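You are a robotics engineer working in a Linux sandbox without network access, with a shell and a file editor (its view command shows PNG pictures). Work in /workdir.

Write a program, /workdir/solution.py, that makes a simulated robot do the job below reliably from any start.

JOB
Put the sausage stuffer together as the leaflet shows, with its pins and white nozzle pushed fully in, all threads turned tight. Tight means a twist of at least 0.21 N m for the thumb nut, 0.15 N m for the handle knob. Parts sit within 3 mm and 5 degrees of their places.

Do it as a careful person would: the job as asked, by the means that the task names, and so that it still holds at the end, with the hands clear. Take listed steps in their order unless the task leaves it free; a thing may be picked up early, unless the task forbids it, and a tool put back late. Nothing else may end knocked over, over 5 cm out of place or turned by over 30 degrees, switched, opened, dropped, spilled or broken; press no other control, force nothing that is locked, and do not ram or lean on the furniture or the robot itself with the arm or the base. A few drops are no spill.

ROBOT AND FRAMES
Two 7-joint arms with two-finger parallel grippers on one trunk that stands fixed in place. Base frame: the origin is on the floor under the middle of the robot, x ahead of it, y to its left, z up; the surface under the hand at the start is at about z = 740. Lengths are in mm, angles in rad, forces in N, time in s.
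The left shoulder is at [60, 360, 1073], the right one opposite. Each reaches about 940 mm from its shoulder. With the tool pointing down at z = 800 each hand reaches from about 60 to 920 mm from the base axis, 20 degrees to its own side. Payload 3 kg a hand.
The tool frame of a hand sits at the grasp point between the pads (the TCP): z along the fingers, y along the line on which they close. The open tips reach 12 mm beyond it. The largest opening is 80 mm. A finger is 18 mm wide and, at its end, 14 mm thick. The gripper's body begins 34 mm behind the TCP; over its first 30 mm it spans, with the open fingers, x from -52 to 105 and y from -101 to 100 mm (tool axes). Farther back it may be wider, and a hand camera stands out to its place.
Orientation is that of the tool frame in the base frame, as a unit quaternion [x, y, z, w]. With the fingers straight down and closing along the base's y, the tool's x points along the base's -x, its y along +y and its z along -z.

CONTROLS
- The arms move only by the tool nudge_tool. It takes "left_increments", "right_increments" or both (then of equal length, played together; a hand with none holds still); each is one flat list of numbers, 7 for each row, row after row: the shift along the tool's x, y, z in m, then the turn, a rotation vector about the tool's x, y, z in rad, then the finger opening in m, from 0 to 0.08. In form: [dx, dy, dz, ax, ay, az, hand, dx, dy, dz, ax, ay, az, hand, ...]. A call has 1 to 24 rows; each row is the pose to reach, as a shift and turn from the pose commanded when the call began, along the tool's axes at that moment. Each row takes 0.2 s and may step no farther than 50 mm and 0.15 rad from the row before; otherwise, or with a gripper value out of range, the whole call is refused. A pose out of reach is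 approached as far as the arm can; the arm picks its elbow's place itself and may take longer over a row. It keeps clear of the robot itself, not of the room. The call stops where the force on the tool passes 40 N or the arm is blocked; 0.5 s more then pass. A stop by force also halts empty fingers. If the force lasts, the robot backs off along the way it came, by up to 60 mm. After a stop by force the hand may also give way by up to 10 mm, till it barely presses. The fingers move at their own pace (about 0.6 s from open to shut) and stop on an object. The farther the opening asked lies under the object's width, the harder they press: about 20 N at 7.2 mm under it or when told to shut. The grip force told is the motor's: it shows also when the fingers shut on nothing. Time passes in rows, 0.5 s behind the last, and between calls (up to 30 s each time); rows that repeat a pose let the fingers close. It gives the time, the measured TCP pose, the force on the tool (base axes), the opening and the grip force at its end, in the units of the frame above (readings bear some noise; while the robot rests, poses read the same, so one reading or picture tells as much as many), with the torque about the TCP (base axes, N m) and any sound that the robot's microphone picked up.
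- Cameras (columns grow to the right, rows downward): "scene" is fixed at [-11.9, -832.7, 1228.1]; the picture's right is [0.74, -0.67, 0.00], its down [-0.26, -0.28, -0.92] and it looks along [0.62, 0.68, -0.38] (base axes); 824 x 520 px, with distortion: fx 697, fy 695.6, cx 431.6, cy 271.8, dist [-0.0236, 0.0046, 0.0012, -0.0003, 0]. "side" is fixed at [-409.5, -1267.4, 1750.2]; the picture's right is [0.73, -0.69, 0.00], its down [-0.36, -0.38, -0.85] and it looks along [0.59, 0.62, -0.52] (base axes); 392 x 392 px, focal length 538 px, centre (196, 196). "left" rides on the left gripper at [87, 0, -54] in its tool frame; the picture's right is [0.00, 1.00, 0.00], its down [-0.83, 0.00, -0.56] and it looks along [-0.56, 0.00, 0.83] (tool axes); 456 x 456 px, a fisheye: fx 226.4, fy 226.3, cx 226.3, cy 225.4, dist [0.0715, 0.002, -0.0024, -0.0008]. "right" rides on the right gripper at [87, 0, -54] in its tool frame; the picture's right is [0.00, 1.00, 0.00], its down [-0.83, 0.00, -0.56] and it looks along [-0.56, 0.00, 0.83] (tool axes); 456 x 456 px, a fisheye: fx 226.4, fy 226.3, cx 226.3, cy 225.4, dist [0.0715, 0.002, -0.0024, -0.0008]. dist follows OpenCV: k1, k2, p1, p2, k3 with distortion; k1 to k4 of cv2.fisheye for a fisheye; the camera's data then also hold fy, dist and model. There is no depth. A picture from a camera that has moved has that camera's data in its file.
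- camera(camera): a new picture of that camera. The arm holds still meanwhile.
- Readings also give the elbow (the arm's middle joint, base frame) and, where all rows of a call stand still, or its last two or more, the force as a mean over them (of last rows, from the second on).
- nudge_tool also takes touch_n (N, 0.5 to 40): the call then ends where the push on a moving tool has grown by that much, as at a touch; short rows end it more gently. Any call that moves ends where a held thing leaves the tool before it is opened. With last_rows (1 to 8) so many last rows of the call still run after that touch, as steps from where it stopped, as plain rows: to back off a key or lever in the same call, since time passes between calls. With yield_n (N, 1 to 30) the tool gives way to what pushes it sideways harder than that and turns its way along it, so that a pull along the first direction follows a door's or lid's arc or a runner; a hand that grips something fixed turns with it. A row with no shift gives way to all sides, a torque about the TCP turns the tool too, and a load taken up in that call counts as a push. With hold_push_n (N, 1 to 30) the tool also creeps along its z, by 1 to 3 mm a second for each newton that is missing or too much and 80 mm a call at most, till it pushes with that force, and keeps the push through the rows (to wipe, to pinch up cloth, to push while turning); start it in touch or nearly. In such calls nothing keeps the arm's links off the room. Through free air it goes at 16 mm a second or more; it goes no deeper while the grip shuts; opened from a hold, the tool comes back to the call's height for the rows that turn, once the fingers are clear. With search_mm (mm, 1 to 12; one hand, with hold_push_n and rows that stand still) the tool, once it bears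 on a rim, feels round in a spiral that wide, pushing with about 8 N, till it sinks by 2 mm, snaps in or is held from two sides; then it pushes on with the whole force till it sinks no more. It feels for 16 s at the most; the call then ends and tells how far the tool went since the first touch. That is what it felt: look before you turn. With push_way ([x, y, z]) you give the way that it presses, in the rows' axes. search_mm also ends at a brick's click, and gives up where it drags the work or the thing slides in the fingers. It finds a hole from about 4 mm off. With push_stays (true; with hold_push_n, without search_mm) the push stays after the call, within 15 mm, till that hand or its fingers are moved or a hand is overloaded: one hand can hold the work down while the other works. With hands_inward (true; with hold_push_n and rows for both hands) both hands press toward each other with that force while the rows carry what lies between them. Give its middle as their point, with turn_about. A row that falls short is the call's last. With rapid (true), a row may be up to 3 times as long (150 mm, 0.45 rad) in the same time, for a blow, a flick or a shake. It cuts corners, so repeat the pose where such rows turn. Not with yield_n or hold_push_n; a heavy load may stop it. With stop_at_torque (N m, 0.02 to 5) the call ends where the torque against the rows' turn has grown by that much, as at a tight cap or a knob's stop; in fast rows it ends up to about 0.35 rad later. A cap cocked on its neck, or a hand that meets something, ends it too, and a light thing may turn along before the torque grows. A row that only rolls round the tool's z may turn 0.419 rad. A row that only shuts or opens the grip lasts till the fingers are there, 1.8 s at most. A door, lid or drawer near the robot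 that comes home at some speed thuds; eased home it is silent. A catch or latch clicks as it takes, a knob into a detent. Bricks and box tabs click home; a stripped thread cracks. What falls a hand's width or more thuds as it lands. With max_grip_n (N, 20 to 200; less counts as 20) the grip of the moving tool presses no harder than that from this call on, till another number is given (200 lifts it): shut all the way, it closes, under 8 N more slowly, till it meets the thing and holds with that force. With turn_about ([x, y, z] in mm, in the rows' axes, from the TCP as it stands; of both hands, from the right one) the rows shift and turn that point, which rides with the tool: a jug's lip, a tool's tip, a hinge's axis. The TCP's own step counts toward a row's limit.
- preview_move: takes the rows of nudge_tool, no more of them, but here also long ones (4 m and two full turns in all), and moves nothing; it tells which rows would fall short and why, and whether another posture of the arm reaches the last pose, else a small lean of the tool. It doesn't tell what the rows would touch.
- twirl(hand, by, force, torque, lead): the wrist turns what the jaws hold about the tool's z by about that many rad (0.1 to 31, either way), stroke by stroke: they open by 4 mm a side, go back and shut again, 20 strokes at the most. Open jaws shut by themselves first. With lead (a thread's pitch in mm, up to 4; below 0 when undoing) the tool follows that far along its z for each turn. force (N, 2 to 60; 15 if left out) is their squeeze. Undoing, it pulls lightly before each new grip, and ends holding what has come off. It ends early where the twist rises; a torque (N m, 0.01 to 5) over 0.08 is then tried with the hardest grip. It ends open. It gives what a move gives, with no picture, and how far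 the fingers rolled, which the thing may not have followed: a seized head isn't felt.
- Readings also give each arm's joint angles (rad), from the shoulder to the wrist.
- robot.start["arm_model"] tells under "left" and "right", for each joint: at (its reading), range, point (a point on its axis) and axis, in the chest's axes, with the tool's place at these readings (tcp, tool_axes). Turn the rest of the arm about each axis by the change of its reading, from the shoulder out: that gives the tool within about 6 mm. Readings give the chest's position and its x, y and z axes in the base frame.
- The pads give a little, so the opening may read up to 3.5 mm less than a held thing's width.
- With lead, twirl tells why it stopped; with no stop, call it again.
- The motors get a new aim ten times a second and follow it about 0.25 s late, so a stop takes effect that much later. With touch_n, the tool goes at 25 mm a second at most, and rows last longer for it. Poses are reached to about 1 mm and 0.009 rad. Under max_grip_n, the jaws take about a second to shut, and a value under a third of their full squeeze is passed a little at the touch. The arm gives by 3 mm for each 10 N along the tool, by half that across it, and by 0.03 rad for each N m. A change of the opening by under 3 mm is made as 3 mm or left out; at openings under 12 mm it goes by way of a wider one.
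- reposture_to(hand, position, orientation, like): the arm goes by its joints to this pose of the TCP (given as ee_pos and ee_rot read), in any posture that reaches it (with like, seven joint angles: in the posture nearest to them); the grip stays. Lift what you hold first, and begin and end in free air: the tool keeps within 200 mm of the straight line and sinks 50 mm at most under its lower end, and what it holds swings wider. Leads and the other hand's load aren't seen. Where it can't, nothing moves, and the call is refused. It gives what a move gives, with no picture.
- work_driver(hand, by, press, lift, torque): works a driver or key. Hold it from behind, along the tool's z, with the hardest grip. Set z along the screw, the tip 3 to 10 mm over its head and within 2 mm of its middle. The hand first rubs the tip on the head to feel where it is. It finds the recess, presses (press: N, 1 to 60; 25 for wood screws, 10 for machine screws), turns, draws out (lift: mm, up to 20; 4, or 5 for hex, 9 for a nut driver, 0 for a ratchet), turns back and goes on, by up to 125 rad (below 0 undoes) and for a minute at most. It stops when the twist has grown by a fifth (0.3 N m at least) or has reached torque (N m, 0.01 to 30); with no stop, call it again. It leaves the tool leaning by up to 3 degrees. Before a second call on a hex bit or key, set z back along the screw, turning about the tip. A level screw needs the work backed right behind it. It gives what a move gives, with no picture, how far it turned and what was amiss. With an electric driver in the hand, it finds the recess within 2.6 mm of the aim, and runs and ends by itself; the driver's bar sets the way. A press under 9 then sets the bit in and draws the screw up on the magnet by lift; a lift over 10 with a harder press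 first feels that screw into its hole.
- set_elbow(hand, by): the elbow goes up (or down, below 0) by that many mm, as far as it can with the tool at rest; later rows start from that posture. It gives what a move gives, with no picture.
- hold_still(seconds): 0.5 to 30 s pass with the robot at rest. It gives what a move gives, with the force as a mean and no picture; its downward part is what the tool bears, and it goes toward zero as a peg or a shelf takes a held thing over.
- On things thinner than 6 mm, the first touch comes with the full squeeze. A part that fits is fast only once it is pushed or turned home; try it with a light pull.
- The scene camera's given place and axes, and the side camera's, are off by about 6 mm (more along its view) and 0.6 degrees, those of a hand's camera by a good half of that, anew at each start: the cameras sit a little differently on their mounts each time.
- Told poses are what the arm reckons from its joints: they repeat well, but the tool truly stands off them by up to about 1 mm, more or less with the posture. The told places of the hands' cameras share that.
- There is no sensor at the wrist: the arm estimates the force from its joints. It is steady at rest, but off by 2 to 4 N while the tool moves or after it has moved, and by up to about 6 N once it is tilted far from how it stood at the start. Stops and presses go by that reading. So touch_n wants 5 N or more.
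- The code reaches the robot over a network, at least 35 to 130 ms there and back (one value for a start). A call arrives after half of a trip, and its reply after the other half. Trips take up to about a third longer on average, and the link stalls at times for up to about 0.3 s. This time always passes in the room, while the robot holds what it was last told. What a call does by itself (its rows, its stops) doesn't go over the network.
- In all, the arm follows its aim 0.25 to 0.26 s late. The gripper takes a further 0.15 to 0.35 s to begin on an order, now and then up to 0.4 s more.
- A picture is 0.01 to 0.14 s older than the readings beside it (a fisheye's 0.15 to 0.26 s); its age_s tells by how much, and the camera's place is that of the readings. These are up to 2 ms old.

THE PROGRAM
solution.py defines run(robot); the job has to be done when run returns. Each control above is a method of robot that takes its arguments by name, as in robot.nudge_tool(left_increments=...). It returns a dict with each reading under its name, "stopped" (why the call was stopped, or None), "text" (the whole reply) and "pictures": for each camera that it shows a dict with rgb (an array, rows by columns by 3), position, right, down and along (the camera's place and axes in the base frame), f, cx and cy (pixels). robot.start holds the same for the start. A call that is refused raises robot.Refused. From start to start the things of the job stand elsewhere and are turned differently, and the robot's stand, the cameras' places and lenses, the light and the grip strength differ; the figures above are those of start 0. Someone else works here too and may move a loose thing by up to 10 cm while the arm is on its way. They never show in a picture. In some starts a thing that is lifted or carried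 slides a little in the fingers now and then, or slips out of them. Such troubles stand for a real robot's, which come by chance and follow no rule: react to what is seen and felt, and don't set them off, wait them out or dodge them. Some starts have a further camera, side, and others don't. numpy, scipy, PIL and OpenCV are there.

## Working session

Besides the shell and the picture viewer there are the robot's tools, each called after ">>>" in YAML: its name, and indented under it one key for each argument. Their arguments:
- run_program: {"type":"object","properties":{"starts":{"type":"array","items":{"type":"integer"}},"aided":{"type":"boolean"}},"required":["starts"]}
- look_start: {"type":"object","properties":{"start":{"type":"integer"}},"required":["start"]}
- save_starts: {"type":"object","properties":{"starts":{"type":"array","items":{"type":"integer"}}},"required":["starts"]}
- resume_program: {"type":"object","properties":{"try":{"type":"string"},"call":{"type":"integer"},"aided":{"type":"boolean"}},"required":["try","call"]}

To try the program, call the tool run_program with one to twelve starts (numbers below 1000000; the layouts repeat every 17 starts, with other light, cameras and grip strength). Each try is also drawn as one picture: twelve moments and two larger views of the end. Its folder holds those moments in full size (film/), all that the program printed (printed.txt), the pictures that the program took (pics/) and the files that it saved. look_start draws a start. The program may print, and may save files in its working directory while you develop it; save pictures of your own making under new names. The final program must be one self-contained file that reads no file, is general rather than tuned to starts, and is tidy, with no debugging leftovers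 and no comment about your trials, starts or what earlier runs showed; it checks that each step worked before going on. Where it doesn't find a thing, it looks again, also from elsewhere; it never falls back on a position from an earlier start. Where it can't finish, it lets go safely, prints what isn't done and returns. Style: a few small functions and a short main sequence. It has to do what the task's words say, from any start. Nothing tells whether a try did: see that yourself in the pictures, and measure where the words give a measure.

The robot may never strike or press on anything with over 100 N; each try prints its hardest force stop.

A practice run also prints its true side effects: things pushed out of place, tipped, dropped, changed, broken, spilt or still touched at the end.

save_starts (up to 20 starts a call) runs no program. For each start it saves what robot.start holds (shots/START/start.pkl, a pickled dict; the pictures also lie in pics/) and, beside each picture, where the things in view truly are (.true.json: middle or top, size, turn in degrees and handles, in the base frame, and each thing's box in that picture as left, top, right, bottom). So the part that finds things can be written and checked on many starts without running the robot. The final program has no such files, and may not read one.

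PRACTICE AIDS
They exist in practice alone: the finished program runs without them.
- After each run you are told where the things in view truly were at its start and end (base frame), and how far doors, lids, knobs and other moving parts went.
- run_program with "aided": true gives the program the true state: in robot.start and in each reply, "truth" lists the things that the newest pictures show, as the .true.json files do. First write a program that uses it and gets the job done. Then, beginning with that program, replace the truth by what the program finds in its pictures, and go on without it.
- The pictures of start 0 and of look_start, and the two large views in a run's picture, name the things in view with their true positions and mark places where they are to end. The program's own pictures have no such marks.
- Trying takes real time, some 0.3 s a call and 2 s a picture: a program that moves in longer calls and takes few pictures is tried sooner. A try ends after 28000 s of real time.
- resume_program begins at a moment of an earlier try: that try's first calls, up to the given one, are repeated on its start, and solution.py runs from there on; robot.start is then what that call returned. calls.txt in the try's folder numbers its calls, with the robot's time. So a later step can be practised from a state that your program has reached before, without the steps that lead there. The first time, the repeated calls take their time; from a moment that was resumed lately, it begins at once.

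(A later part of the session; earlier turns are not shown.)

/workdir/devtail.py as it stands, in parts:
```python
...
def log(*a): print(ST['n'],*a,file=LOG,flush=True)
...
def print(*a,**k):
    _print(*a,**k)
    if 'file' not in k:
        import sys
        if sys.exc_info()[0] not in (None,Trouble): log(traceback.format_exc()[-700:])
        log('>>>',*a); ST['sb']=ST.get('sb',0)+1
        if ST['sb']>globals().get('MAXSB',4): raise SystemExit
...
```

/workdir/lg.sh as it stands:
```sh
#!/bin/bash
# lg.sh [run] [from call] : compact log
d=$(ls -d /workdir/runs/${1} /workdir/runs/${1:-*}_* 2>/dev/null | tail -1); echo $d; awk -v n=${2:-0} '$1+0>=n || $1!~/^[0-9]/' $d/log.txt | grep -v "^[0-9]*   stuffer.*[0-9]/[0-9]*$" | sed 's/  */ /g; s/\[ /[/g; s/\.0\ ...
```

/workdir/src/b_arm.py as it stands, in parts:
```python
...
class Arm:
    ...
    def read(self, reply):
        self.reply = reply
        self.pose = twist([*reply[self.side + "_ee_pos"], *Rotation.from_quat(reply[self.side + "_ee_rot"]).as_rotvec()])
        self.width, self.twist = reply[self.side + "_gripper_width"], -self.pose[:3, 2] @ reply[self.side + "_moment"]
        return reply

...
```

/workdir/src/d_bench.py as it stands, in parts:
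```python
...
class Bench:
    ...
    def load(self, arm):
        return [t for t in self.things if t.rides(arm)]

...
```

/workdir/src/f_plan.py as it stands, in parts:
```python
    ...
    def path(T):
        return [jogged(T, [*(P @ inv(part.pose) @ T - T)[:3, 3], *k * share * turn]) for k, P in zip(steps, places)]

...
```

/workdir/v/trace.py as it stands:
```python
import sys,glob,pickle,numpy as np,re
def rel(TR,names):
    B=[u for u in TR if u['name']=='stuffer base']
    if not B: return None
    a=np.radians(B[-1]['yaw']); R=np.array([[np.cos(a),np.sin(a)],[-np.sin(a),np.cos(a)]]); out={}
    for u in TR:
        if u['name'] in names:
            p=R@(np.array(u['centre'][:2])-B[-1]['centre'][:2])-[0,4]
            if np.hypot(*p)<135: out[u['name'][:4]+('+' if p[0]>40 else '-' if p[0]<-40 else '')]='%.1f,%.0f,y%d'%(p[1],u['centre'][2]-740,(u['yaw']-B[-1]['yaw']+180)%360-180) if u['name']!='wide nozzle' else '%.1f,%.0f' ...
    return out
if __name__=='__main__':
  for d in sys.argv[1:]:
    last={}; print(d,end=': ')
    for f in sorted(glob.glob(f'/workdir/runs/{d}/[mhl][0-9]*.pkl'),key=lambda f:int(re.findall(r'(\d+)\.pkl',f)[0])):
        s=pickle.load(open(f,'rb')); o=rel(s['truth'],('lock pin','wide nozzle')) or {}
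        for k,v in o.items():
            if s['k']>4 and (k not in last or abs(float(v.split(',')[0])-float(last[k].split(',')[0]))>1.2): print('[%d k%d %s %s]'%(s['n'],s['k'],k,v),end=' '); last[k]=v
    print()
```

```bash
cd /workdir; grep -c "twirl" runs/070_start*/calls.txt | tr '\n' ' '; grep -l "does not get tight" runs/0[56]*/log.txt; grep -n "Setback" runs/067_start*/log.txt | cut -c1-150; sed -n '918,935p' runs/070_start65/calls.txt | cut -c1-250; head -5 runs/070_start65/calls.txt | cut -c1-200; ls runs/070_start65/film
```

```text
runs/070_start63/calls.txt:57 runs/070_start64/calls.txt:64 runs/070_start65/calls.txt:156 runs/070_start66/calls.txt:65 runs/070_start67/calls.txt:16 runs/070_start68/calls.txt:56 runs/070_start69/calls.txt:67 runs/070_start70/calls.txt:72 runs/070_start71/calls.txt:169 runs/070_start72/calls.txt:154 runs/070_start73/calls.txt:113 runs/070_start74/calls.txt:65 runs/067_start54/log.txt
runs/067_start51/log.txt:112:269 >>> Setback: the pin is no longer where it was
runs/067_start53/log.txt:106:340 >>> Setback: the right arm stopped: it cannot get there
runs/067_start53/log.txt:163:537 >>> Setback: the pin does not go in
runs/067_start53/log.txt:201:669 >>> Setback: the pin is not in its place
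runs/067_start53/log.txt:437:1248 >>> Setback: the right arm stopped: stopped in row 5 (right hand): the held thing left the tool; the commanded pose 
runs/067_start53/log.txt:494:1454 >>> Setback: the fingers came down on something at the white nozzle
runs/067_start54/log.txt:345:1036 >>> Setback: the knob does not get tight
runs/067_start55/log.txt:95:218 >>> Setback: the pin is no longer where it was
runs/067_start55/log.txt:155:409 >>> Setback: the pin does not go in
runs/067_start58/log.txt:75:195 >>> Setback: the pin is no longer where it was
runs/067_start58/log.txt:208:478 >>> Setback: the right arm stopped: stopped in row 14 (right hand): the held thing left the tool; the commanded pose 
runs/067_start58/log.txt:220:532 >>> Setback: the left arm stopped: stopped in row 4 (left hand): the held thing left the tool; the commanded pose is 
runs/067_start59/log.txt:106:255 >>> Setback: the pin is not in its place
runs/067_start59/log.txt:135:357 >>> Setback: the fingers came down on something at the pin
runs/067_start59/log.txt:144:404 >>> Setback: the fingers came down on something at the pin
runs/067_start59/log.txt:154:451 >>> Setback: the fingers came down on something at the pin
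runs/067_start59/log.txt:163:498 >>> Setback: the fingers came down on something at the pin
runs/067_start59/log.txt:173:546 >>> Setback: the fingers came down on something at the pin
runs/067_start59/log.txt:182:593 >>> Setback: the fingers came down on something at the pin
runs/067_start59/log.txt:192:641 >>> Setback: the fingers came down on something at the pin
runs/067_start59/log.txt:203:690 >>> Setback: the fingers came down on something at the pin
runs/067_start60/log.txt:66:180 >>> Setback: the pin is no longer where it was
runs/067_start61/log.txt:162:426 >>> Setback: the right arm stopped: stopped in row 1 (right hand): the arm was blocked (hand on something outside); t
runs/067_start61/log.txt:164:428 >>> Setback: the right arm stopped: stopped in row 7 (right hand): the force on the tool passed its limit at 40 N (th
runs/067_start61/log.txt:210:581 >>> Setback: no way to bring the pin to its place
runs/067_start61/log.txt:215:620 >>> Setback: no way to bring the pin to its place
runs/067_start61/log.txt:220:661 >>> Setback: no way to bring the pin to its place
runs/067_start61/log.txt:227:701 >>> Setback: no way to bring the pin to its place
runs/067_start61/log.txt:233:741 >>> Setback: no way to bring the pin to its place
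runs/067_start61/log.txt:239:780 >>> Setback: no way to bring the pin to its place
runs/067_start61/log.txt:246:821 >>> Setback: no way to bring the pin to its place
runs/067_start62/log.txt:196:436 >>> Setback: the right arm stopped: stopped in row 7 (right hand): the held thing left the tool; the commanded pose i
runs/067_start62/log.txt:202:479 >>> Setback: no way to bring the plunger to its place
runs/067_start62/log.txt:209:521 >>> Setback: no way to bring the plunger to its place
runs/067_start62/log.txt:214:561 >>> Setback: no way to bring the plunger to its place
runs/067_start62/log.txt:220:602 >>> Setback: no way to bring the plunger to its place
runs/067_start62/log.txt:227:644 >>> Setback: no way to bring the plunger to its place
runs/067_start62/log.txt:233:685 >>> Setback: no way to bring the plunger to its place
runs/067_start62/log.txt:238:725 >>> Setback: no way to bring the plunger to its place
runs/067_start62/log.txt:245:767 >>> Setback: no way to bring the plunger to its place
918 1792.6 s nudge_tool
919 1794.2 s nudge_tool
920 1795.8 s nudge_tool
921 1800.5 s nudge_tool
922 1804.1 s nudge_tool
923 1807.5 s nudge_tool
924 1813.5 s twirl
925 1815.5 s nudge_tool
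926 1821.9 s twirl
927 1823.9 s nudge_tool
928 1830.0 s twirl
929 1832.0 s nudge_tool
930 1838.2 s twirl
931 1840.2 s nudge_tool
932 1846.3 s twirl
933 1848.3 s nudge_tool
934 1854.4 s twirl
935 1856.4 s nudge_tool
1 1.0 s nudge_tool
2 4.0 s nudge_tool
3 6.2 s nudge_tool
4 7.5 s nudge_tool
5 8.7 s hold_still
00_0s.png
01_61s.png
02_150s.png
03_239s.png
04_469s.png
05_713s.png
06_981s.png
07_1217s.png
08_1674s.png
09_2058s.png
10_2680s.png
11_2888s.png
```

View /workdir/runs/070_start65/film.png

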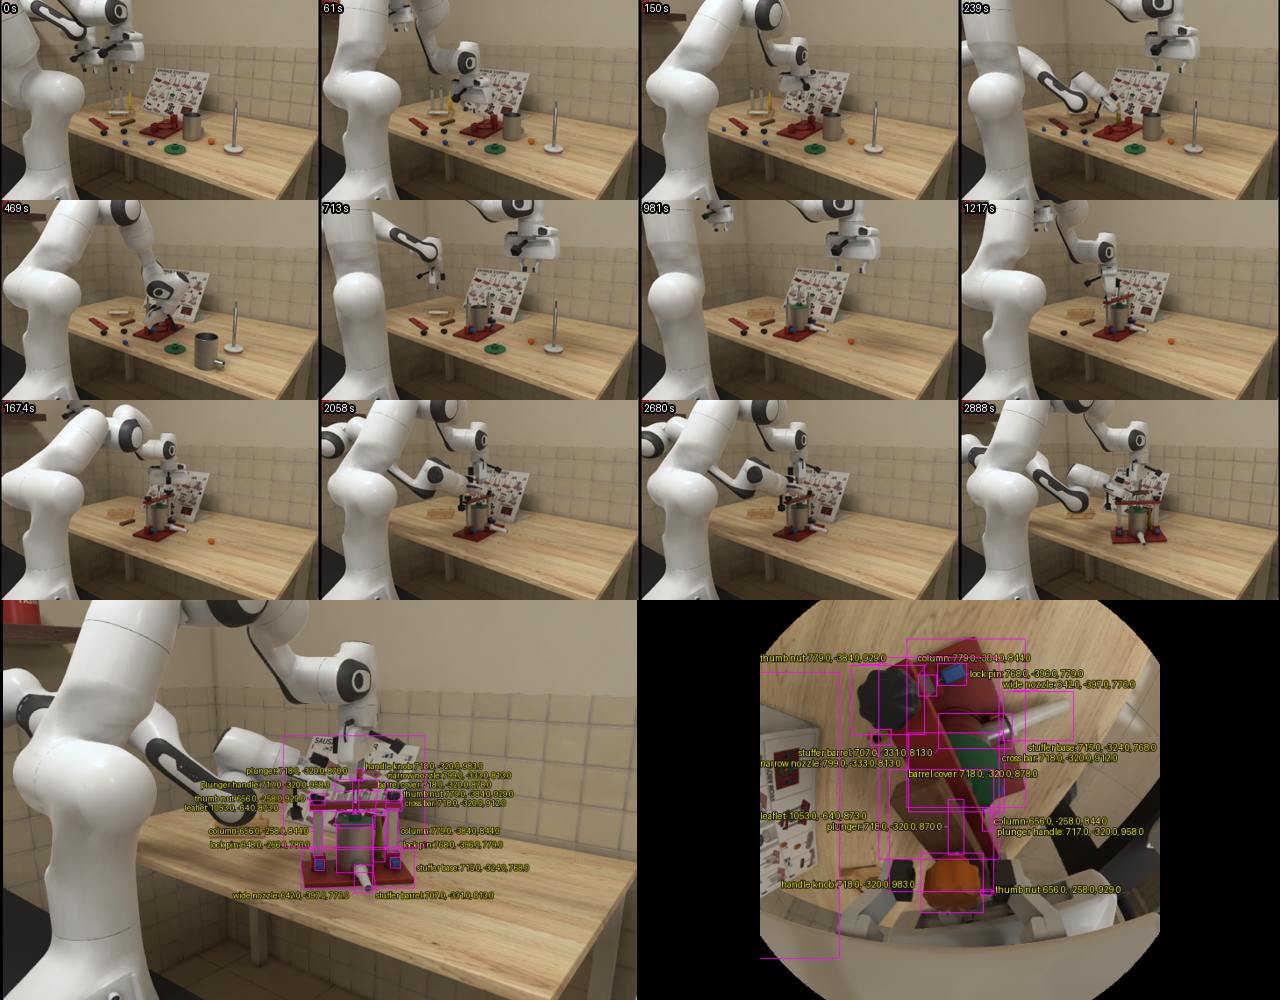

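```bash
cd /workdir; cat > v/knob.py <<'EOF'
import sys,re,glob
for d in sys.argv[1:]:
    L=open(d+'/log.txt').read().split('\n'); C=[l.split() for l in open(d+'/calls.txt')]
    tw=[(int(c[0]),float(c[1])) for c in C if c[-1]=='twirl']; T={int(c[0]):float(c[1]) for c in C}
    out=[]
    for i,l in enumerate(L):
        if l.endswith('  steady'):
            n=int(l.split()[0])
            e=next((m for m in L[i:] if 'Setback' in m or 'twist True' in m or 'WATCH' in m),None)
            m=int(e.split()[0]); k=[t for t in tw if n<t[0]<=m]
            dur=sum(T[a]-T[a-1] for a,_ in k)/max(len(k),1)
            pre=[x for x in L[max(0,i-8):i+3] if 'feel' in x][-2:]
            out.append('%d strokes %.1fs %s | %s'%(len(k),dur,'OK' if 'twist True' in e else 'FAIL',' ; '.join(re.sub(r'\s+',' ',p.split('feel left')[1]) for p in pre)))
    hd=[l for l in L if 'TRUE handle' in l]
    print(d[5:],out, re.sub(r'\s+',' ',hd[-1]) if hd else '')
EOF
python v/knob.py runs/065_start* runs/067_start* runs/070_start* | cut -c1-260
```

```text
065_start39 [] 774 TRUE handle [ 1.5 1.2 218.0] y179 t0 z210.0;
065_start40 [] 
065_start41 [] 749 TRUE handle [ -0.2 0.1 218.0] y-179 t0 z210.0;
065_start42 [] 670 TRUE handle [ 0.1 -1.0 218.0] y0 t0 z210.0;
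065_start43 [] 714 TRUE handle [ 0.8 -0.1 218.0] y-180 t0 z210.0;
065_start44 [] 826 TRUE handle [ 1.1 1.6 218.0] y-180 t0 z210.0;
065_start45 [] 680 TRUE handle [ 0.9 1.9 218.0] y-180 t0 z210.0;
065_start46 [] 
065_start47 [] 787 TRUE handle [ -0.1 2.0 218.0] y-180 t0 z210.0;
065_start48 [] 
065_start49 [] 
065_start50 [] 739 TRUE handle [ 0.7 -0.1 218.0] y-180 t0 z210.0;
067_start51 ['26 strokes 7.8s OK |  -0.9 free F [ 3.2 0.7 -1.0] ;  -0.7 free F [1.1 0.9 1.2]'] 745 TRUE handle [ 1.0 2.0 218.0] y-180 t0 z210.0;
067_start52 ['24 strokes 7.9s OK |  -1.4 free F [-0.7 -0.2 3.4] ;  -0.6 free F [ 0.0 -0.5 0.2]'] 732 TRUE handle [ 1.2 1.0 218.0] y0 t0 z210.0;
067_start53 ['27 strokes 7.9s OK |  0.3 free F [-1.2 0.1 0.3] ;  -0.2 free F [-1.3 2.0 -1.2]'] 1325 TRUE handle [ -0.2 1.0 218.0] y1 t0 z210.0;
067_start54 ['112 strokes 6.1s FAIL |  0.4 free F [-0.7 1.6 -3.2] ;  0.5 free F [-1.1 -1.7 0.7]', '5 strokes 7.5s OK |  0.0 free F [-1.2 2.4 -2.3] ;  -0.7 free F [ 0.2 -1.2 1.2]'] 767 TRUE handle [ 0.4 1.0 218.0] y0 t0 z210.0;
067_start55 ['52 strokes 6.3s OK |  -0.2 free F [-1.1 -3.3 -0.9] ;  -0.3 free F [-0.5 -1.3 -0.3]'] 1063 TRUE handle [ 0.8 0.9 218.0] y-180 t0 z210.0;
067_start56 ['25 strokes 7.8s OK |  -0.7 free F [-0.9 2.2 1.1] ;  0.2 free F [0.9 1.7 0.3]'] 718 TRUE handle [ -0.4 -0.0 218.0] y-180 t0 z210.0;
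067_start57 ['27 strokes 7.8s OK |  -0.7 free F [-1.5 0.2 -0.5] ;  -0.4 free F [-1.8 -4.2 1.9]'] 707 TRUE handle [ 1.3 0.9 218.0] y0 t0 z210.0;
067_start58 ['29 strokes 7.8s OK |  -0.4 free F [-2.4 -0.3 -0.7] ;  0.3 free F [-1.7 -3.7 1.3]'] 880 TRUE handle [ 1.9 -0.3 218.0] y179 t0 z210.0;
067_start59 [] 
067_start60 ['28 strokes 7.8s OK |  -0.0 free F [ 0.6 1.6 -3.1] ;  -0.5 free F [ 2.5 -1.3 1.1]'] 813 TRUE handle [ 0.4 -2.0 218.0] y179 t0 z210.0;
067_start61 [] 
067_start62 [] 
070_start63 ['25 strokes 7.9s OK |  -1.3 free F [-1.5 -0.4 4.2] ;  -0.5 free F [ 0.7 -2.6 1.9]'] 948 TRUE handle [ 0.9 1.0 218.0] y-1 t0 z210.0;
070_start64 ['24 strokes 7.9s OK |  -0.5 free F [ 1.0 -0.1 0.9] ;  0.0 free F [ 0.9 1.7 -0.8]'] 892 TRUE handle [ 0.9 1.0 218.0] y-180 t0 z210.0;
070_start65 ['112 strokes 6.2s FAIL |  0.5 free F [-2.7 -0.1 1.8] ;  -0.1 free F [ 0.1 -0.1 2.5]', '4 strokes 6.1s FAIL |  -0.3 free F [0.6 0.0 2.1] ;  -0.2 free F [0.4 1.0 2.6]'] 878 TRUE handle [ 0.3 -1.0 218.0] y-1 t0 z210.0;
070_start66 ['25 strokes 8.1s OK |  0.4 free F [ 1.0 -5.6 -1.0] ;  -1.1 free F [-1.3 -0.9 -1.6]'] 773 TRUE handle [ 1.9 0.6 218.0] y0 t0 z210.0;
070_start67 [] 
070_start68 ['24 strokes 8.0s OK |  -0.0 free F [-4.3 -2.2 -1.0] ;  -0.5 free F [ 1.7 0.0 -0.3]'] 1119 TRUE handle [ -1.0 1.0 218.0] y-180 t0 z210.0;
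070_start69 ['27 strokes 8.0s OK |  0.1 free F [ 1.0 -2.5 1.4] ;  -1.4 free F [ 0.8 1.2 -0.5]'] 786 TRUE handle [ 1.1 -0.0 218.0] y0 t0 z210.0;
070_start70 ['24 strokes 7.8s OK |  0.4 free F [ 0.9 1.4 -1.4] ;  0.2 free F [ 0.9 0.1 -0.2]'] 834 TRUE handle [ 0.0 -0.4 218.0] y-180 t0 z210.0;
070_start71 ['112 strokes 6.1s FAIL |  0.3 free F [-1.6 -1.5 -1.3] ;  -0.4 free F [-1.5 0.1 1.0]', '17 strokes 6.1s FAIL |  1.1 free F [-1.1 -4.1 -3.1] ;  -0.6 free F [ 0.5 -1.6 -1.6]'] 812 TRUE handle [ 0.4 1.0 218.0] y0 t0 z210.0;
070_start72 ['106 strokes 6.2s OK |  0.6 free F [-0.9 -0.3 -0.6] ;  -0.4 free F [ 0.0 -0.8 1.3]'] 715 TRUE handle [ -0.4 0.1 218.0] y-180 t0 z210.0;
070_start73 ['56 strokes 7.6s FAIL |  0.2 free F [ 1.8 -1.2 -3.4] ;  0.0 free F [ 0.4 -0.2 2.5]', '24 strokes 7.9s OK |  -0.1 free F [ 1.2 -1.4 -2.4] ;  0.3 free F [0.9 0.9 1.9]'] 770 TRUE handle [ -1.5 -0.2 218.0] y-180 t0 z210.0;
070_start74 ['25 strokes 7.8s OK |  -1.0 free F [-0.1 -1.0 0.2] ;  0.3 free F [ 1.9 -1.1 1.0]'] 705 TRUE handle [ 1.3 0.9 218.0] y0 t0 z210.0;
```

```bash
cd /workdir; ./lg.sh 067_start54 780 200 60 | tail -42; grep -n "handle\|knob\|plunger" src/a_shapes.py
```

```text
780 held [-1 0.5 -0.3 0 -0 -0] 0.54/178 col 0.62 e [-1 -2 -0] t0
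780 stuffer [-0.8 -1.3 -0.2 -0] 0.55/1627 plunger [-2.3 1.1 -0.9 -0 0 0] 0.54/29 col 0.00
783 held [-0.9 0.2 -0.5 -0 -0 -0] 0.50/153 col 0.51 e [-1 -1 -0] t0
783 stuffer [0.3 -0 0.4 0.2] 0.56/1711 plunger [-2.3 1.1 -0.9 -0 0 0] 0.39/26 col 0.00
786 held [-1.2 0.5 -0.3 -0 -0 -0] 0.50/171 col 0.54 e [-1 -1 -1] t0
786 stuffer [-0 -0.4 0.2 0.1] 0.52/1933 plunger [-2.3 1.1 -0.9 -0 0 0] 0.41/36 col 0.00
789 held [-1.2 0.3 -0.5 0 -0 -0] 0.53/154 col 0.54 e [-0 -2 -0] t0
789 stuffer [-0.1 0.1 0 -0] 0.52/2029 plunger [-2.6 0.6 -0.9 -0 0 0] 0.74/32 col 0.00
793 feel left 2.9 touch F [0.2 -0.7 -0.2]
798 stuffer [0 0 0.1 -0] 0.56/1796 knob [-2.5 0.6 7.7 0 -0 -0] 0.49/180 col 0.70
798 TRUE knob [0.4 1 245] y97 t0 z233.0;
802 stuffer [0.8 -2.1 -0.4 -0.1] 0.49/1331 plunger [-2.6 0.6 -0.9 -0 0 0] 0.58/1 col 0.00
807 feel left 0.4 free F [-0.7 1.6 -3.2]
809 steady
812 feel left 0.5 free F [-1.1 -1.7 0.7]
1036 >>> Setback: the knob does not get tight
1043 unwind left
1079 on seat knob True [-1.8 0.4 -0.8 0.6 -0.1 -0] 0.43/455 col 0.67 e [0 -1 -1] t0
1079 SURVEY done t 2551/5555 [-2.6 -4.1 -0.4 0.3 0.4 -0] [0.7 0.9 0.3 -0.7 0 -0.1]
1079 STEP 13 knob
1081 unwind right
1086 stuffer [0.6 -1.3 -2.2 -0.3] 0.45/1303 plunger [-2.6 0.6 -0.9 -0 0 0] 0.00/0 col 0.00
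1091 feel left 0 free F [-1.2 2.4 -2.3]
1093 steady
1096 feel left -0.7 free F [0.2 -1.2 1.2]
1105 twirl the twist at the wrist rose to the torque asked for
1110 twist True need 0.52 [(0.15, 38.9), (0.53, 26.9), (0.64, 26.9)]
1115 stuffer [-0 -0.1 0 -0.1] 0.49/1618 knob [-1.5 -0 -0.1 0.1 0 -0] 0.48/120 col 0.69
1115 TRUE knob [1.4 0.9 238] y-170 t0 z226.0;
1121 unwind left
1126 stuffer [0 -0 0 -0] 0.66/1051 white nozzle [-0.2 -0.9 2.1 0.8 -1 -0] 0.71/427 col 0.57
1126 TRUE barrel [1.1 -14.1 73] y-1 t0 z16.0; white nozzle [-1.7 -104.2 37] y165 t94 z14.0;
1128 feel left -1 free F [0.1 0.6 0]
1130 feel left 7.9 touch F [0 1 -0.2]
1135 stuffer [0.9 -0.3 0.9 0.6] 0.64/1040 white nozzle [-0.3 -0.9 0.5 0.6 -0.2 -0] 0.77/425 col 0.55
1135 TRUE barrel [0.2 -13.1 73] y-1 t0 z16.0; white nozzle [-0.7 -103.3 37] y166 t94 z14.0;
1137 feel left 0.7 free F [1.3 1.4 -0.7]
1139 feel left 7.1 touch F [1.7 2.2 -0.7]
1144 stuffer [0 0.1 0 0] 0.60/1082 white nozzle [1 -0.3 0.5 0.7 0 -0] 0.76/425 col 0.55
1144 TRUE barrel [0.2 -13.1 73] y-1 t0 z16.0; white nozzle [-0.7 -103.3 37] y166 t94 z14.0;
1147 >>> The stuffer is put together.
1147 END t 2722/5828 cpu 142 mem 217
217:    "plunger": Model(Round(38.8, (0, 20), paint="white"), Round(7, (20, 190), paint="metal"), Round(3.8, (190, 219))),
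221:    "handle": Model(Box((-50, 50), (-13, 13), (0, 16), paint="brown", bevel=0.8), Round(5, (16, 16))),
223:    "knob": Model(Round(13.8, (8.5, 23.4), paint="orange"), Round((9, 13.5), (4, 8.5), seen=False), Round(9, (0, 4))),
226:PERIODS = {"base": 360, "holder": 360, "leaflet": 360, "barrel": 360, "column": 180, "pin": 180, "bar": 180, "handle": 180}
228:ON_THE_TABLE = ["base", "leaflet", "holder", "cover", "plunger", "barrel", "bar", "pin", "pin", "knob", "handle", "nut", "nut"]
234:    "pin": [(90, 0), (180, 0)], "barrel": [(0, 0), (180, 0), (90, 65), (90, -65)], "plunger": [(0, 0), (100, 0)],
235:    "cover": [(0, 0), (180, 0), (153, 0)], "bar": [(0, 0), (90, 0)], "handle": [(0, 0), (90, 0)],
236:    "nut": [(0, 0), (51, 0), (90, 0), (180, 0)], "knob": [(0, 0), (90, 0), (180, 0)],
```

```bash
cd /workdir; cat > v/knob2.py <<'EOF'
import sys,re,glob,pickle,os
for d in sys.argv[1:]:
    L=open(d+'/log.txt').read().split('\n')
    s=[int(l.split()[0]) for l in L if 'STEP 12' in l]
    if not s: continue
    F=sorted((int(re.findall(r'\d+',os.path.basename(f))[0]),f) for f in glob.glob(d+'/[mhe]*.pkl'))
    out=[]
    for n,f in F:
        if n>s[0] and os.path.basename(f)[0]=='m':
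            T={u['name']:u for u in pickle.load(open(f,'rb'))['truth']}
            g=lambda k:('%d'%T[k]['yaw'] if k in T else '-')
            out.append('%d: p%s h%s k%s z%s'%(n,g('plunger'),g('plunger handle'),g('handle knob'),T.get('handle knob',{}).get('centre',[0,0,0])[2]))
    print(d[5:],' | '.join(out[:4]))
EOF
python v/knob2.py runs/067_start* runs/070_start*; python - <<'EOF'
import pickle
T=pickle.load(open('/workdir/runs/070_start73/m890.pkl','rb'))['truth']
for u in T:
    if u['name'] in('plunger','plunger handle','handle knob'): print(u)
EOF
```

```text
067_start51 745: p-133 h90 k7 z752.0 | 776: p-135 h88 k-55 z985.0 | 851: p40 h90 k167 z978.0 | 859: p40 h90 k167 z978.0
067_start52 732: p-51 h-88 k136 z752.0 | 770: p-51 h-88 k138 z985.0 | 839: p-101 h-88 k145 z978.0 | 847: p-101 h-88 k145 z978.0
067_start53 1325: p-41 h126 k139 z752.0 | 1365: p-43 h124 k-158 z985.0 | 1443: p74 h125 k1 z978.0 | 1452: p74 h125 k1 z978.0
067_start54 767: p-82 h-175 k-11 z752.0 | 798: p-83 h-177 k-78 z985.0 | 1115: p37 h-176 k15 z978.0 | 1126: p37 h-176 k15 z978.0
067_start55 1063: p-25 h9 k156 z752.0 | 1095: p-25 h9 k107 z985.0 | 1224: p102 h9 k-79 z978.0 | 1235: p102 h9 k-79 z978.0
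067_start56 718: p-70 h84 k-82 z752.0 | 771: p-70 h84 k-85 z985.0 | 843: p-162 h84 k-128 z978.0 | 851: p-162 h84 k-128 z978.0
067_start57 707: p46 h-86 k-121 z752.0 | 760: p46 h-86 k-87 z985.0 | 841: p178 h-86 k29 z978.0 | 850: p178 h-86 k29 z978.0
067_start58 880: p124 h-78 k-158 z752.0 | 912: p112 h-90 k-145 z985.0 | 991: p-12 h-78 k138 z978.0 | 1001: p-12 h-78 k138 z978.0
067_start60 813: p42 h101 k-8 z752.0 | 846: p40 h99 k20 z985.0 | 925: p22 h103 k47 z978.0 | 934: p22 h103 k47 z978.0
070_start63 948: p29 h-92 k-108 z752.0 | 998: p28 h-92 k-69 z985.0 | 1071: p-98 h-92 k-151 z978.0 | 1095: p-98 h-92 k-151 z978.0
070_start64 892: p37 h89 k-78 z752.0 | 943: p37 h87 k111 z985.0 | 1020: p28 h88 k154 z978.0 | 1043: p28 h88 k154 z978.0
070_start65 878: p-4 h4 k-10 z752.0 | 909: p-4 h4 k-49 z985.0
070_start66 773: p95 h-105 k97 z752.0 | 805: p90 h-109 k83 z985.0 | 905: p-19 h-105 k13 z978.0 | 932: p-19 h-105 k13 z978.0
070_start68 1119: p-136 h90 k7 z752.0 | 1169: p-141 h85 k-57 z985.0 | 1240: p-157 h89 k-20 z978.0 | 1264: p-157 h89 k-20 z978.0
070_start69 786: p-50 h-88 k136 z752.0 | 817: p-50 h-88 k138 z985.0 | 892: p42 h-88 k-75 z978.0 | 916: p42 h-88 k-75 z978.0
070_start70 834: p-57 h-56 k139 z752.0 | 887: p-61 h-60 k-161 z985.0 | 956: p-84 h-56 k-129 z978.0 | 974: p-84 h-56 k-129 z978.0
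070_start71 812: p-77 h-175 k-11 z752.0 | 843: p-78 h-177 k-78 z985.0
070_start72 715: p-26 h9 k156 z752.0 | 747: p-27 h8 k107 z985.0 | 984: p-130 h9 k50 z978.0 | 1015: p-130 h9 k50 z978.0
070_start73 770: p-72 h83 k-82 z752.0 | 890: p-73 h83 k174 z985.0 | 1117: p76 h83 k9 z978.0 | 1144: p76 h83 k9 z978.0
070_start74 705: p46 h-86 k-121 z752.0 | 768: p37 h-96 k-87 z985.0 | 840: p-102 h-86 k174 z978.0 | 863: p-102 h-86 k174 z978.0
{'name': 'plunger', 'centre': [711.0, -28.0, 870.0], 'size': [78.0, 78.0, 220.0], 'yaw': -73.0, 'tilt': 0, 'foot_top_z': [760.0, 980.0]}
{'name': 'plunger handle', 'centre': [711.0, -28.0, 958.0], 'size': [100.0, 26.0, 16.0], 'yaw': 83.0, 'tilt': 0, 'foot_top_z': [950.0, 966.0]}
{'name': 'handle knob', 'centre': [711.0, -28.0, 985.0], 'size': [28.0, 28.0, 24.0], 'yaw': 174.0, 'tilt': 0, 'foot_top_z': [973.0, 997.0]}
```

```bash
cd /workdir; python v/trace.py runs/070_start* 2>&1 | cut -c1-330; ./lg.sh 070_start64 1015 200 40
```

```text
runs/070_start63: 
runs/070_start64: 
runs/070_start65: 
runs/070_start66: 
runs/070_start67: 
runs/070_start68: 
runs/070_start69: 
runs/070_start70: 
runs/070_start71: 
runs/070_start72: 
runs/070_start73: 
runs/070_start74: 
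/workdir/runs/070_start64
1015 twist True need 0.32 [(0.09, 40.2), (0.24, 27.2), (0.25, 27.4), (0.18, 27.4), (0.01, 27.2), (0.02, 26.9), (-0.0, 26.2), (0.08, 25.6), (0.34, 25.5), (0.37, 25.5)]
1020 stuffer [-0 0 -0 -0] 0.50/1392 knob [-0.7 0.4 -0.1 0 -0.1 0] 0.52/118 col 0.65
1020 TRUE knob [-0.1 -1 238] y-115 t0 z226.0;
1031 feel left 0.8 free F [-2.6 -1.3 2.8]
1032 pressed
1032 TRUE pin [88.2 -12.5 40] y1 t9 z29.0; pin [-88.7 -23.6 46] y-1 t60 z16.0;
1039 feel left 7.1 touch F [-4.9 2 -0.2]
1040 pressed
1040 TRUE pin [88.2 -12.5 40] y0 t9 z29.0; pin [-88.7 -23.6 46] y-1 t60 z16.0;
1043 stuffer [0.1 -0 0 -0.2] 0.52/1046 white nozzle [0.4 0.7 0.2 -0.9 -1.9 -0.1] 0.59/427 col 0.47
1043 TRUE barrel [-0.8 -15 73] y-1 t0 z16.0; white nozzle [-3.2 -105.1 37] y7 t94 z14.0;
1045 feel left 0.8 free F [1.5 1.5 -2.3]
1047 feel left 3.4 touch F [0.6 1.9 -0.8]
1053 stuffer [0 -0.1 -0 -0.1] 0.55/1088 white nozzle [-0.9 -0.8 1.1 -0.9 -0.8 -0] 0.71/427 col 0.46
1053 TRUE barrel [-0.8 -14 73] y-1 t0 z16.0; white nozzle [-2.3 -104.1 37] y10 t94 z14.0;
1055 unwind right
1056 >>> The stuffer is put together.
1056 END t 2245/3523 cpu 223 mem 217
```

```bash
cd /workdir; for s in 63 66 68 69 70 72 73 74; do echo == $s; grep -B1 -A1 "pressed" runs/070_start$s/log.txt | grep -v "^--\|pressed" | sed 's/  */ /g' | cut -c1-150; done; cat v/trace.py
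```

```text
== 63
1083 feel left 5.4 touch F [-4.1 1.2 4.0]
1084 TRUE pin [ 88.2 -12.5 40.0] y-2 t9 z29.0; pin [-87.9 -11.5 40.0] y-3 t9 z29.0;
1091 feel left 6.8 touch F [-2.3 -4.4 2.5]
1092 TRUE pin [ 88.2 -12.5 40.0] y-2 t9 z29.0; pin [-87.9 -11.5 40.0] y-3 t9 z29.0;
== 66
917 feel left 6.1 touch F [-3.2 -0.2 -1.5]
918 TRUE pin [-87.0 -11.8 40.0] y0 t9 z29.0; pin [ 87.9 -11.5 40.0] y-1 t9 z29.0;
926 feel left 6.8 touch F [-2.7 -1.8 1.1]
927 TRUE pin [-87.0 -11.8 40.0] y0 t9 z29.0; pin [ 87.9 -11.5 40.0] y-1 t9 z29.0;
== 68
1251 feel left 6.4 touch F [-1.1 1.2 1.9]
1252 TRUE pin [-88.0 -11.0 40.0] y-1 t9 z29.0; pin [ 88.0 -12.0 40.0] y-1 t9 z29.0;
1260 feel left 8.8 touch F [-6.7 -1.3 -0.4]
1261 TRUE pin [-88.0 -11.0 40.0] y-1 t9 z29.0; pin [ 87.0 -11.0 40.0] y0 t9 z29.0;
== 69
903 feel left 6.2 touch F [-2.0 1.7 -0.1]
904 TRUE pin [-88.3 -11.9 40.0] y-1 t9 z29.0; pin [ 87.8 -12.1 40.0] y-1 t9 z29.0;
912 feel left 6.5 touch F [-2.5 -1.7 2.6]
913 TRUE pin [-88.3 -11.9 40.0] y-1 t9 z29.0; pin [ 87.8 -12.1 40.0] y-1 t9 z29.0;
== 70
967 feel left 4.5 free F [6.9 5.3 0.2]
968 TRUE pin [-88.0 -11.0 40.0] y-1 t9 z29.0; pin [ 87.9 -11.4 40.0] y-2 t9 z29.0;
== 72
997 feel left 7.8 touch F [-0.8 1.3 2.2]
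998 TRUE pin [-88.2 -11.3 40.0] y0 t9 z29.0; pin [ 88.8 -12.0 40.0] y0 t9 z29.0;
1007 feel left 7.7 touch F [0.3 3.0 2.1]
1008 TRUE pin [-88.2 -11.3 40.0] y0 t9 z29.0; pin [ 89.0 -11.0 40.0] y0 t9 z29.0;
== 73
1129 feel left 6.5 touch F [-4.5 1.2 2.8]
1130 TRUE pin [ 88.7 -12.3 40.0] y2 t9 z29.0; pin [-87.7 -11.7 40.0] y0 t9 z29.0;
1138 feel left 7.7 touch F [-3.5 0.4 -0.5]
1139 TRUE pin [ 88.5 -11.3 40.0] y1 t9 z29.0; pin [-87.7 -11.7 40.0] y0 t9 z29.0;
== 74
851 feel left 6.4 touch F [-2.3 1.6 1.2]
852 TRUE pin [ 87.6 -12.1 40.0] y-2 t9 z29.0; pin [-87.8 -11.9 40.0] y0 t9 z29.0;
859 feel left 7.4 touch F [-5.6 -0.7 1.2]
860 TRUE pin [ 87.6 -12.1 40.0] y0 t9 z29.0; pin [-87.8 -11.9 40.0] y0 t9 z29.0;
import sys,glob,pickle,numpy as np,re
def rel(TR,names):
    B=[u for u in TR if u['name']=='stuffer base']
    if not B: return None
    a=np.radians(B[-1]['yaw']); R=np.array([[np.cos(a),np.sin(a)],[-np.sin(a),np.cos(a)]]); out={}
    for u in TR:
        if u['name'] in names:
            p=R@(np.array(u['centre'][:2])-B[-1]['centre'][:2])-[0,4]
            if np.hypot(*p)<135: out[u['name'][:4]+('+' if p[0]>40 else '-' if p[0]<-40 else '')]='%.1f,%.0f,y%d'%(p[1],u['centre'][2]-740,(u['yaw']-B[-1]['yaw']+180)%360-180) if u['name']!='wide nozzle' else '%.1f,%.0f'%(p[1],u['centre'][2]-740)
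    return out
if __name__=='__main__':
  for d in sys.argv[1:]:
    last={}; print(d,end=': ')
    for f in sorted(glob.glob(f'/workdir/runs/{d}/[mhl][0-9]*.pkl'),key=lambda f:int(re.findall(r'(\d+)\.pkl',f)[0])):
        s=pickle.load(open(f,'rb')); o=rel(s['truth'],('lock pin','wide nozzle')) or {}
        for k,v in o.items():
            if s['k']>4 and (k not in last or abs(float(v.split(',')[0])-float(last[k].split(',')[0]))>1.2): print('[%d k%d %s %s]'%(s['n'],s['k'],k,v),end=' '); last[k]=v
    print()
```

```bash
cd /workdir; python v/trace.py 070_start{63,64,65,66,67,68,69,70,71,72,73,74} 2>&1 | cut -c1-420; ./lg.sh 070_start64 0 170 400 | grep -n "pin\|STEP" | sed -n '1,70p' | cut -c1-170
```

```text
070_start63: [408 k5 lock+ -12.5,40,y0] [408 k5 lock- -11.5,40,y0] [473 k6 wide -134.0,39] [481 k6 wide -104.0,38] 
070_start64: [534 k5 lock+ -11.5,40,y0] [534 k5 lock- -26.5,45,y0] [590 k6 wide -104.0,38] [1043 k13 lock- -23.6,46,y-1] 
070_start65: [421 k5 lock+ -11.7,40,y0] [421 k5 lock- -11.4,40,y0] [495 k6 wide -104.3,38] 
070_start66: [245 k5 lock- -10.8,40,y1] [245 k5 lock+ -10.5,40,y0] [292 k6 wide -131.1,39] [300 k6 wide -103.2,37] [905 k13 wide -104.4,37] 
070_start67: [511 k5 lock- -11.5,40,y0] [511 k5 lock+ -10.5,40,y-180] [563 k6 wide -104.0,38] 
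070_start68: [353 k5 lock- -11.0,40,y0] [353 k5 lock+ -11.0,40,y0] [410 k6 wide -104.0,38] 
070_start69: [403 k5 lock- -12.0,40,y0] [403 k5 lock+ -12.1,40,y0] [449 k6 wide -133.1,39] [457 k6 wide -103.1,38] 
070_start70: [421 k5 lock- -11.0,40,y0] [421 k5 lock+ -11.4,40,y0] [476 k6 wide -104.1,37] [984 k13 wide -102.7,37] 
070_start71: [419 k5 lock- -11.4,40,y-1] [419 k5 lock+ -11.8,40,y0] [464 k6 wide -131.3,39] [472 k6 wide -103.2,38] 
070_start72: [294 k5 lock- -12.4,40,y0] [294 k5 lock+ -11.8,40,y0] [349 k6 wide -104.6,38] [984 k13 wide -103.1,37] 
070_start73: [405 k5 lock+ -11.4,40,y1] [405 k5 lock- -11.7,40,y0] [476 k6 wide -134.0,41] [484 k6 wide -103.7,38] 
070_start74: [317 k5 lock+ -12.1,40,y0] [317 k5 lock- -10.9,40,y0] [366 k6 wide -134.2,38] [374 k6 wide -104.2,37] 
3:29 STEP 0 yellow nozzle
38:172 STEP 1 column
51:203 STEP 2 column
63:234 STEP 3 pin
64:234 PLAN pin to [459 -225] right from [493 -305] grip 5 cost 7 t 407/483
65:237 locate pin [0.6 0 2.3 0] 0.66/131 col 0.78 e [1 -1 0] t0
66:240 locate pin [0.2 0 -0.3 0] 0.59/155 col 0.70 e [1 -0 0] t0
71:252 PLAN pin SEAT right from [459 -225] grip 0 cost 3 t 438/509
72:256 locate pin [-1.1 0 3.1 -0] 0.61/113 col 0.53 e [-3 3 0] t0
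73:259 locate pin [-0.2 0 -0.1 0] 0.41/123 col 0.43 e [-3 4 0] t0
101:363 stuffer [0 0 -0 0] 0.63/900 pin [1.1 -0.1 10.3 0.6 0 -0.1] 0.55/104 col 0.48
102:363 TRUE pin [-86.5 -32.5 42] y0 t42 z16.0;
103:366 stuffer [0 0 -0 0] 0.53/1802 pin [0.7 -0.4 10 0 -0 0.1] 0.29/102 col 0.53
104:366 TRUE pin [-86.5 -32.5 42] y0 t42 z16.0;
107:376 stuffer [0 0 -0 0] 0.55/1718 pin [-0.4 -1 1.9 0.2 -0 0.7] 0.36/102 col 0.57
108:376 TRUE pin [-87.6 -27.5 44] y0 t51 z16.0;
111:386 stuffer [0 0 -0 0] 0.56/1709 pin [-0.1 0.9 -0.3 -0.2 -0 -0.2] 0.49/102 col 0.42
112:386 TRUE pin [-87.6 -26.5 45] y0 t52 z16.0;
115:396 stuffer [0 0 0 0] 0.56/1724 pin [-0.5 0.8 -1.3 -0.2 -0.1 0.2] 0.49/102 col 0.46
116:396 TRUE pin [-87.6 -26.5 45] y0 t53 z16.0;
117:396 STEP 4 pin
118:396 PLAN pin to [510 -200] right from [472 -100] grip 7 cost 20 t 616/731
120:403 locate pin [-2.7 0 -3.5 -0] 0.50/131 col 0.48 e [2 5 0] t0
121:406 locate pin [0.4 0 0 -0] 0.23/230 col 0.39 e [2 5 0] t0
123:406 >>> Setback: the pin is no longer where it was
124:444 examine pin True at [470.7 -97.3 748] tip 90 fill 0.54 0.43/435 col 0.43 e [2 -2 0] t0
126:444 STEP 4 pin
127:444 PLAN pin to [510 -200] left from [470 -98] grip 7 cost 22 t 694/798
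129:452 locate pin [-3.8 0 -0.3 0] 0.66/131 col 0.83 e [0 1 0] t0
130:455 locate pin [0.5 0 0.3 -0] 0.52/237 col 0.63 e [0 1 0] t0
135:467 PLAN pin SEAT right from [510 -200] grip 0 cost 3 t 752/838
136:473 locate pin [-1.9 0 -0 -0] 0.65/112 col 0.78 e [1 -2 0] t0
137:476 locate pin [-0.1 0 -0.6 -0] 0.69/122 col 0.76 e [1 -3 0] t0
144:497 stuffer [-0 0 0 -0] 0.55/1126 pin [-0.2 -2.1 4.5 0.4 0.2 0.3] 0.55/104 col 0.28
145:497 TRUE pin [88.3 -19.5 39] y0 t2 z30.0; pin [-87.6 -26.5 45] y0 t53 z16.0;
146:500 stuffer [0.1 -0.4 0.2 0.6] 0.51/1732 pin [-0.6 -2 5.9 0.2 -0.1 0.3] 0.72/102 col 0.56
147:500 TRUE pin [88.3 -19.5 39] y0 t2 z30.0; pin [-87.6 -26.5 45] y0 t53 z16.0;
150:510 stuffer [0 0.1 -0 -0] 0.51/1754 pin [0.2 -1.2 3.1 0.6 0.4 -0] 0.67/102 col 0.53
151:510 TRUE pin [89.2 -15.4 40] y1 t2 z30.0; pin [-87.6 -26.5 45] y0 t53 z16.0;
154:520 stuffer [0 0 0 0] 0.52/1773 pin [0.2 -1.1 -1.4 0.3 0.4 0.4] 0.72/102 col 0.53
155:520 TRUE pin [89.1 -11.4 40] y0 t2 z31.0; pin [-87.6 -26.5 45] y0 t53 z16.0;
158:530 stuffer [-0 0 -0 -0] 0.50/1759 pin [0.1 -1.2 -1.2 0.5 0 0.6] 0.71/102 col 0.53
159:530 TRUE pin [88.1 -11.5 40] y0 t2 z31.0; pin [-87.6 -26.5 45] y0 t53 z16.0;
160:530 STEP 5 barrel
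172:559 STEP 6 white nozzle
188:590 STEP 7 plunger
203:621 STEP 8 cover
220:653 STEP 9 bar
238:689 STEP 10 nut
259:765 STEP 11 nut
280:860 STEP 12 handle
297:892 STEP 13 knob
331:1032 TRUE pin [88.2 -12.5 40] y1 t9 z29.0; pin [-88.7 -23.6 46] y-1 t60 z16.0;
334:1040 TRUE pin [88.2 -12.5 40] y0 t9 z29.0; pin [-88.7 -23.6 46] y-1 t60 z16.0;
```

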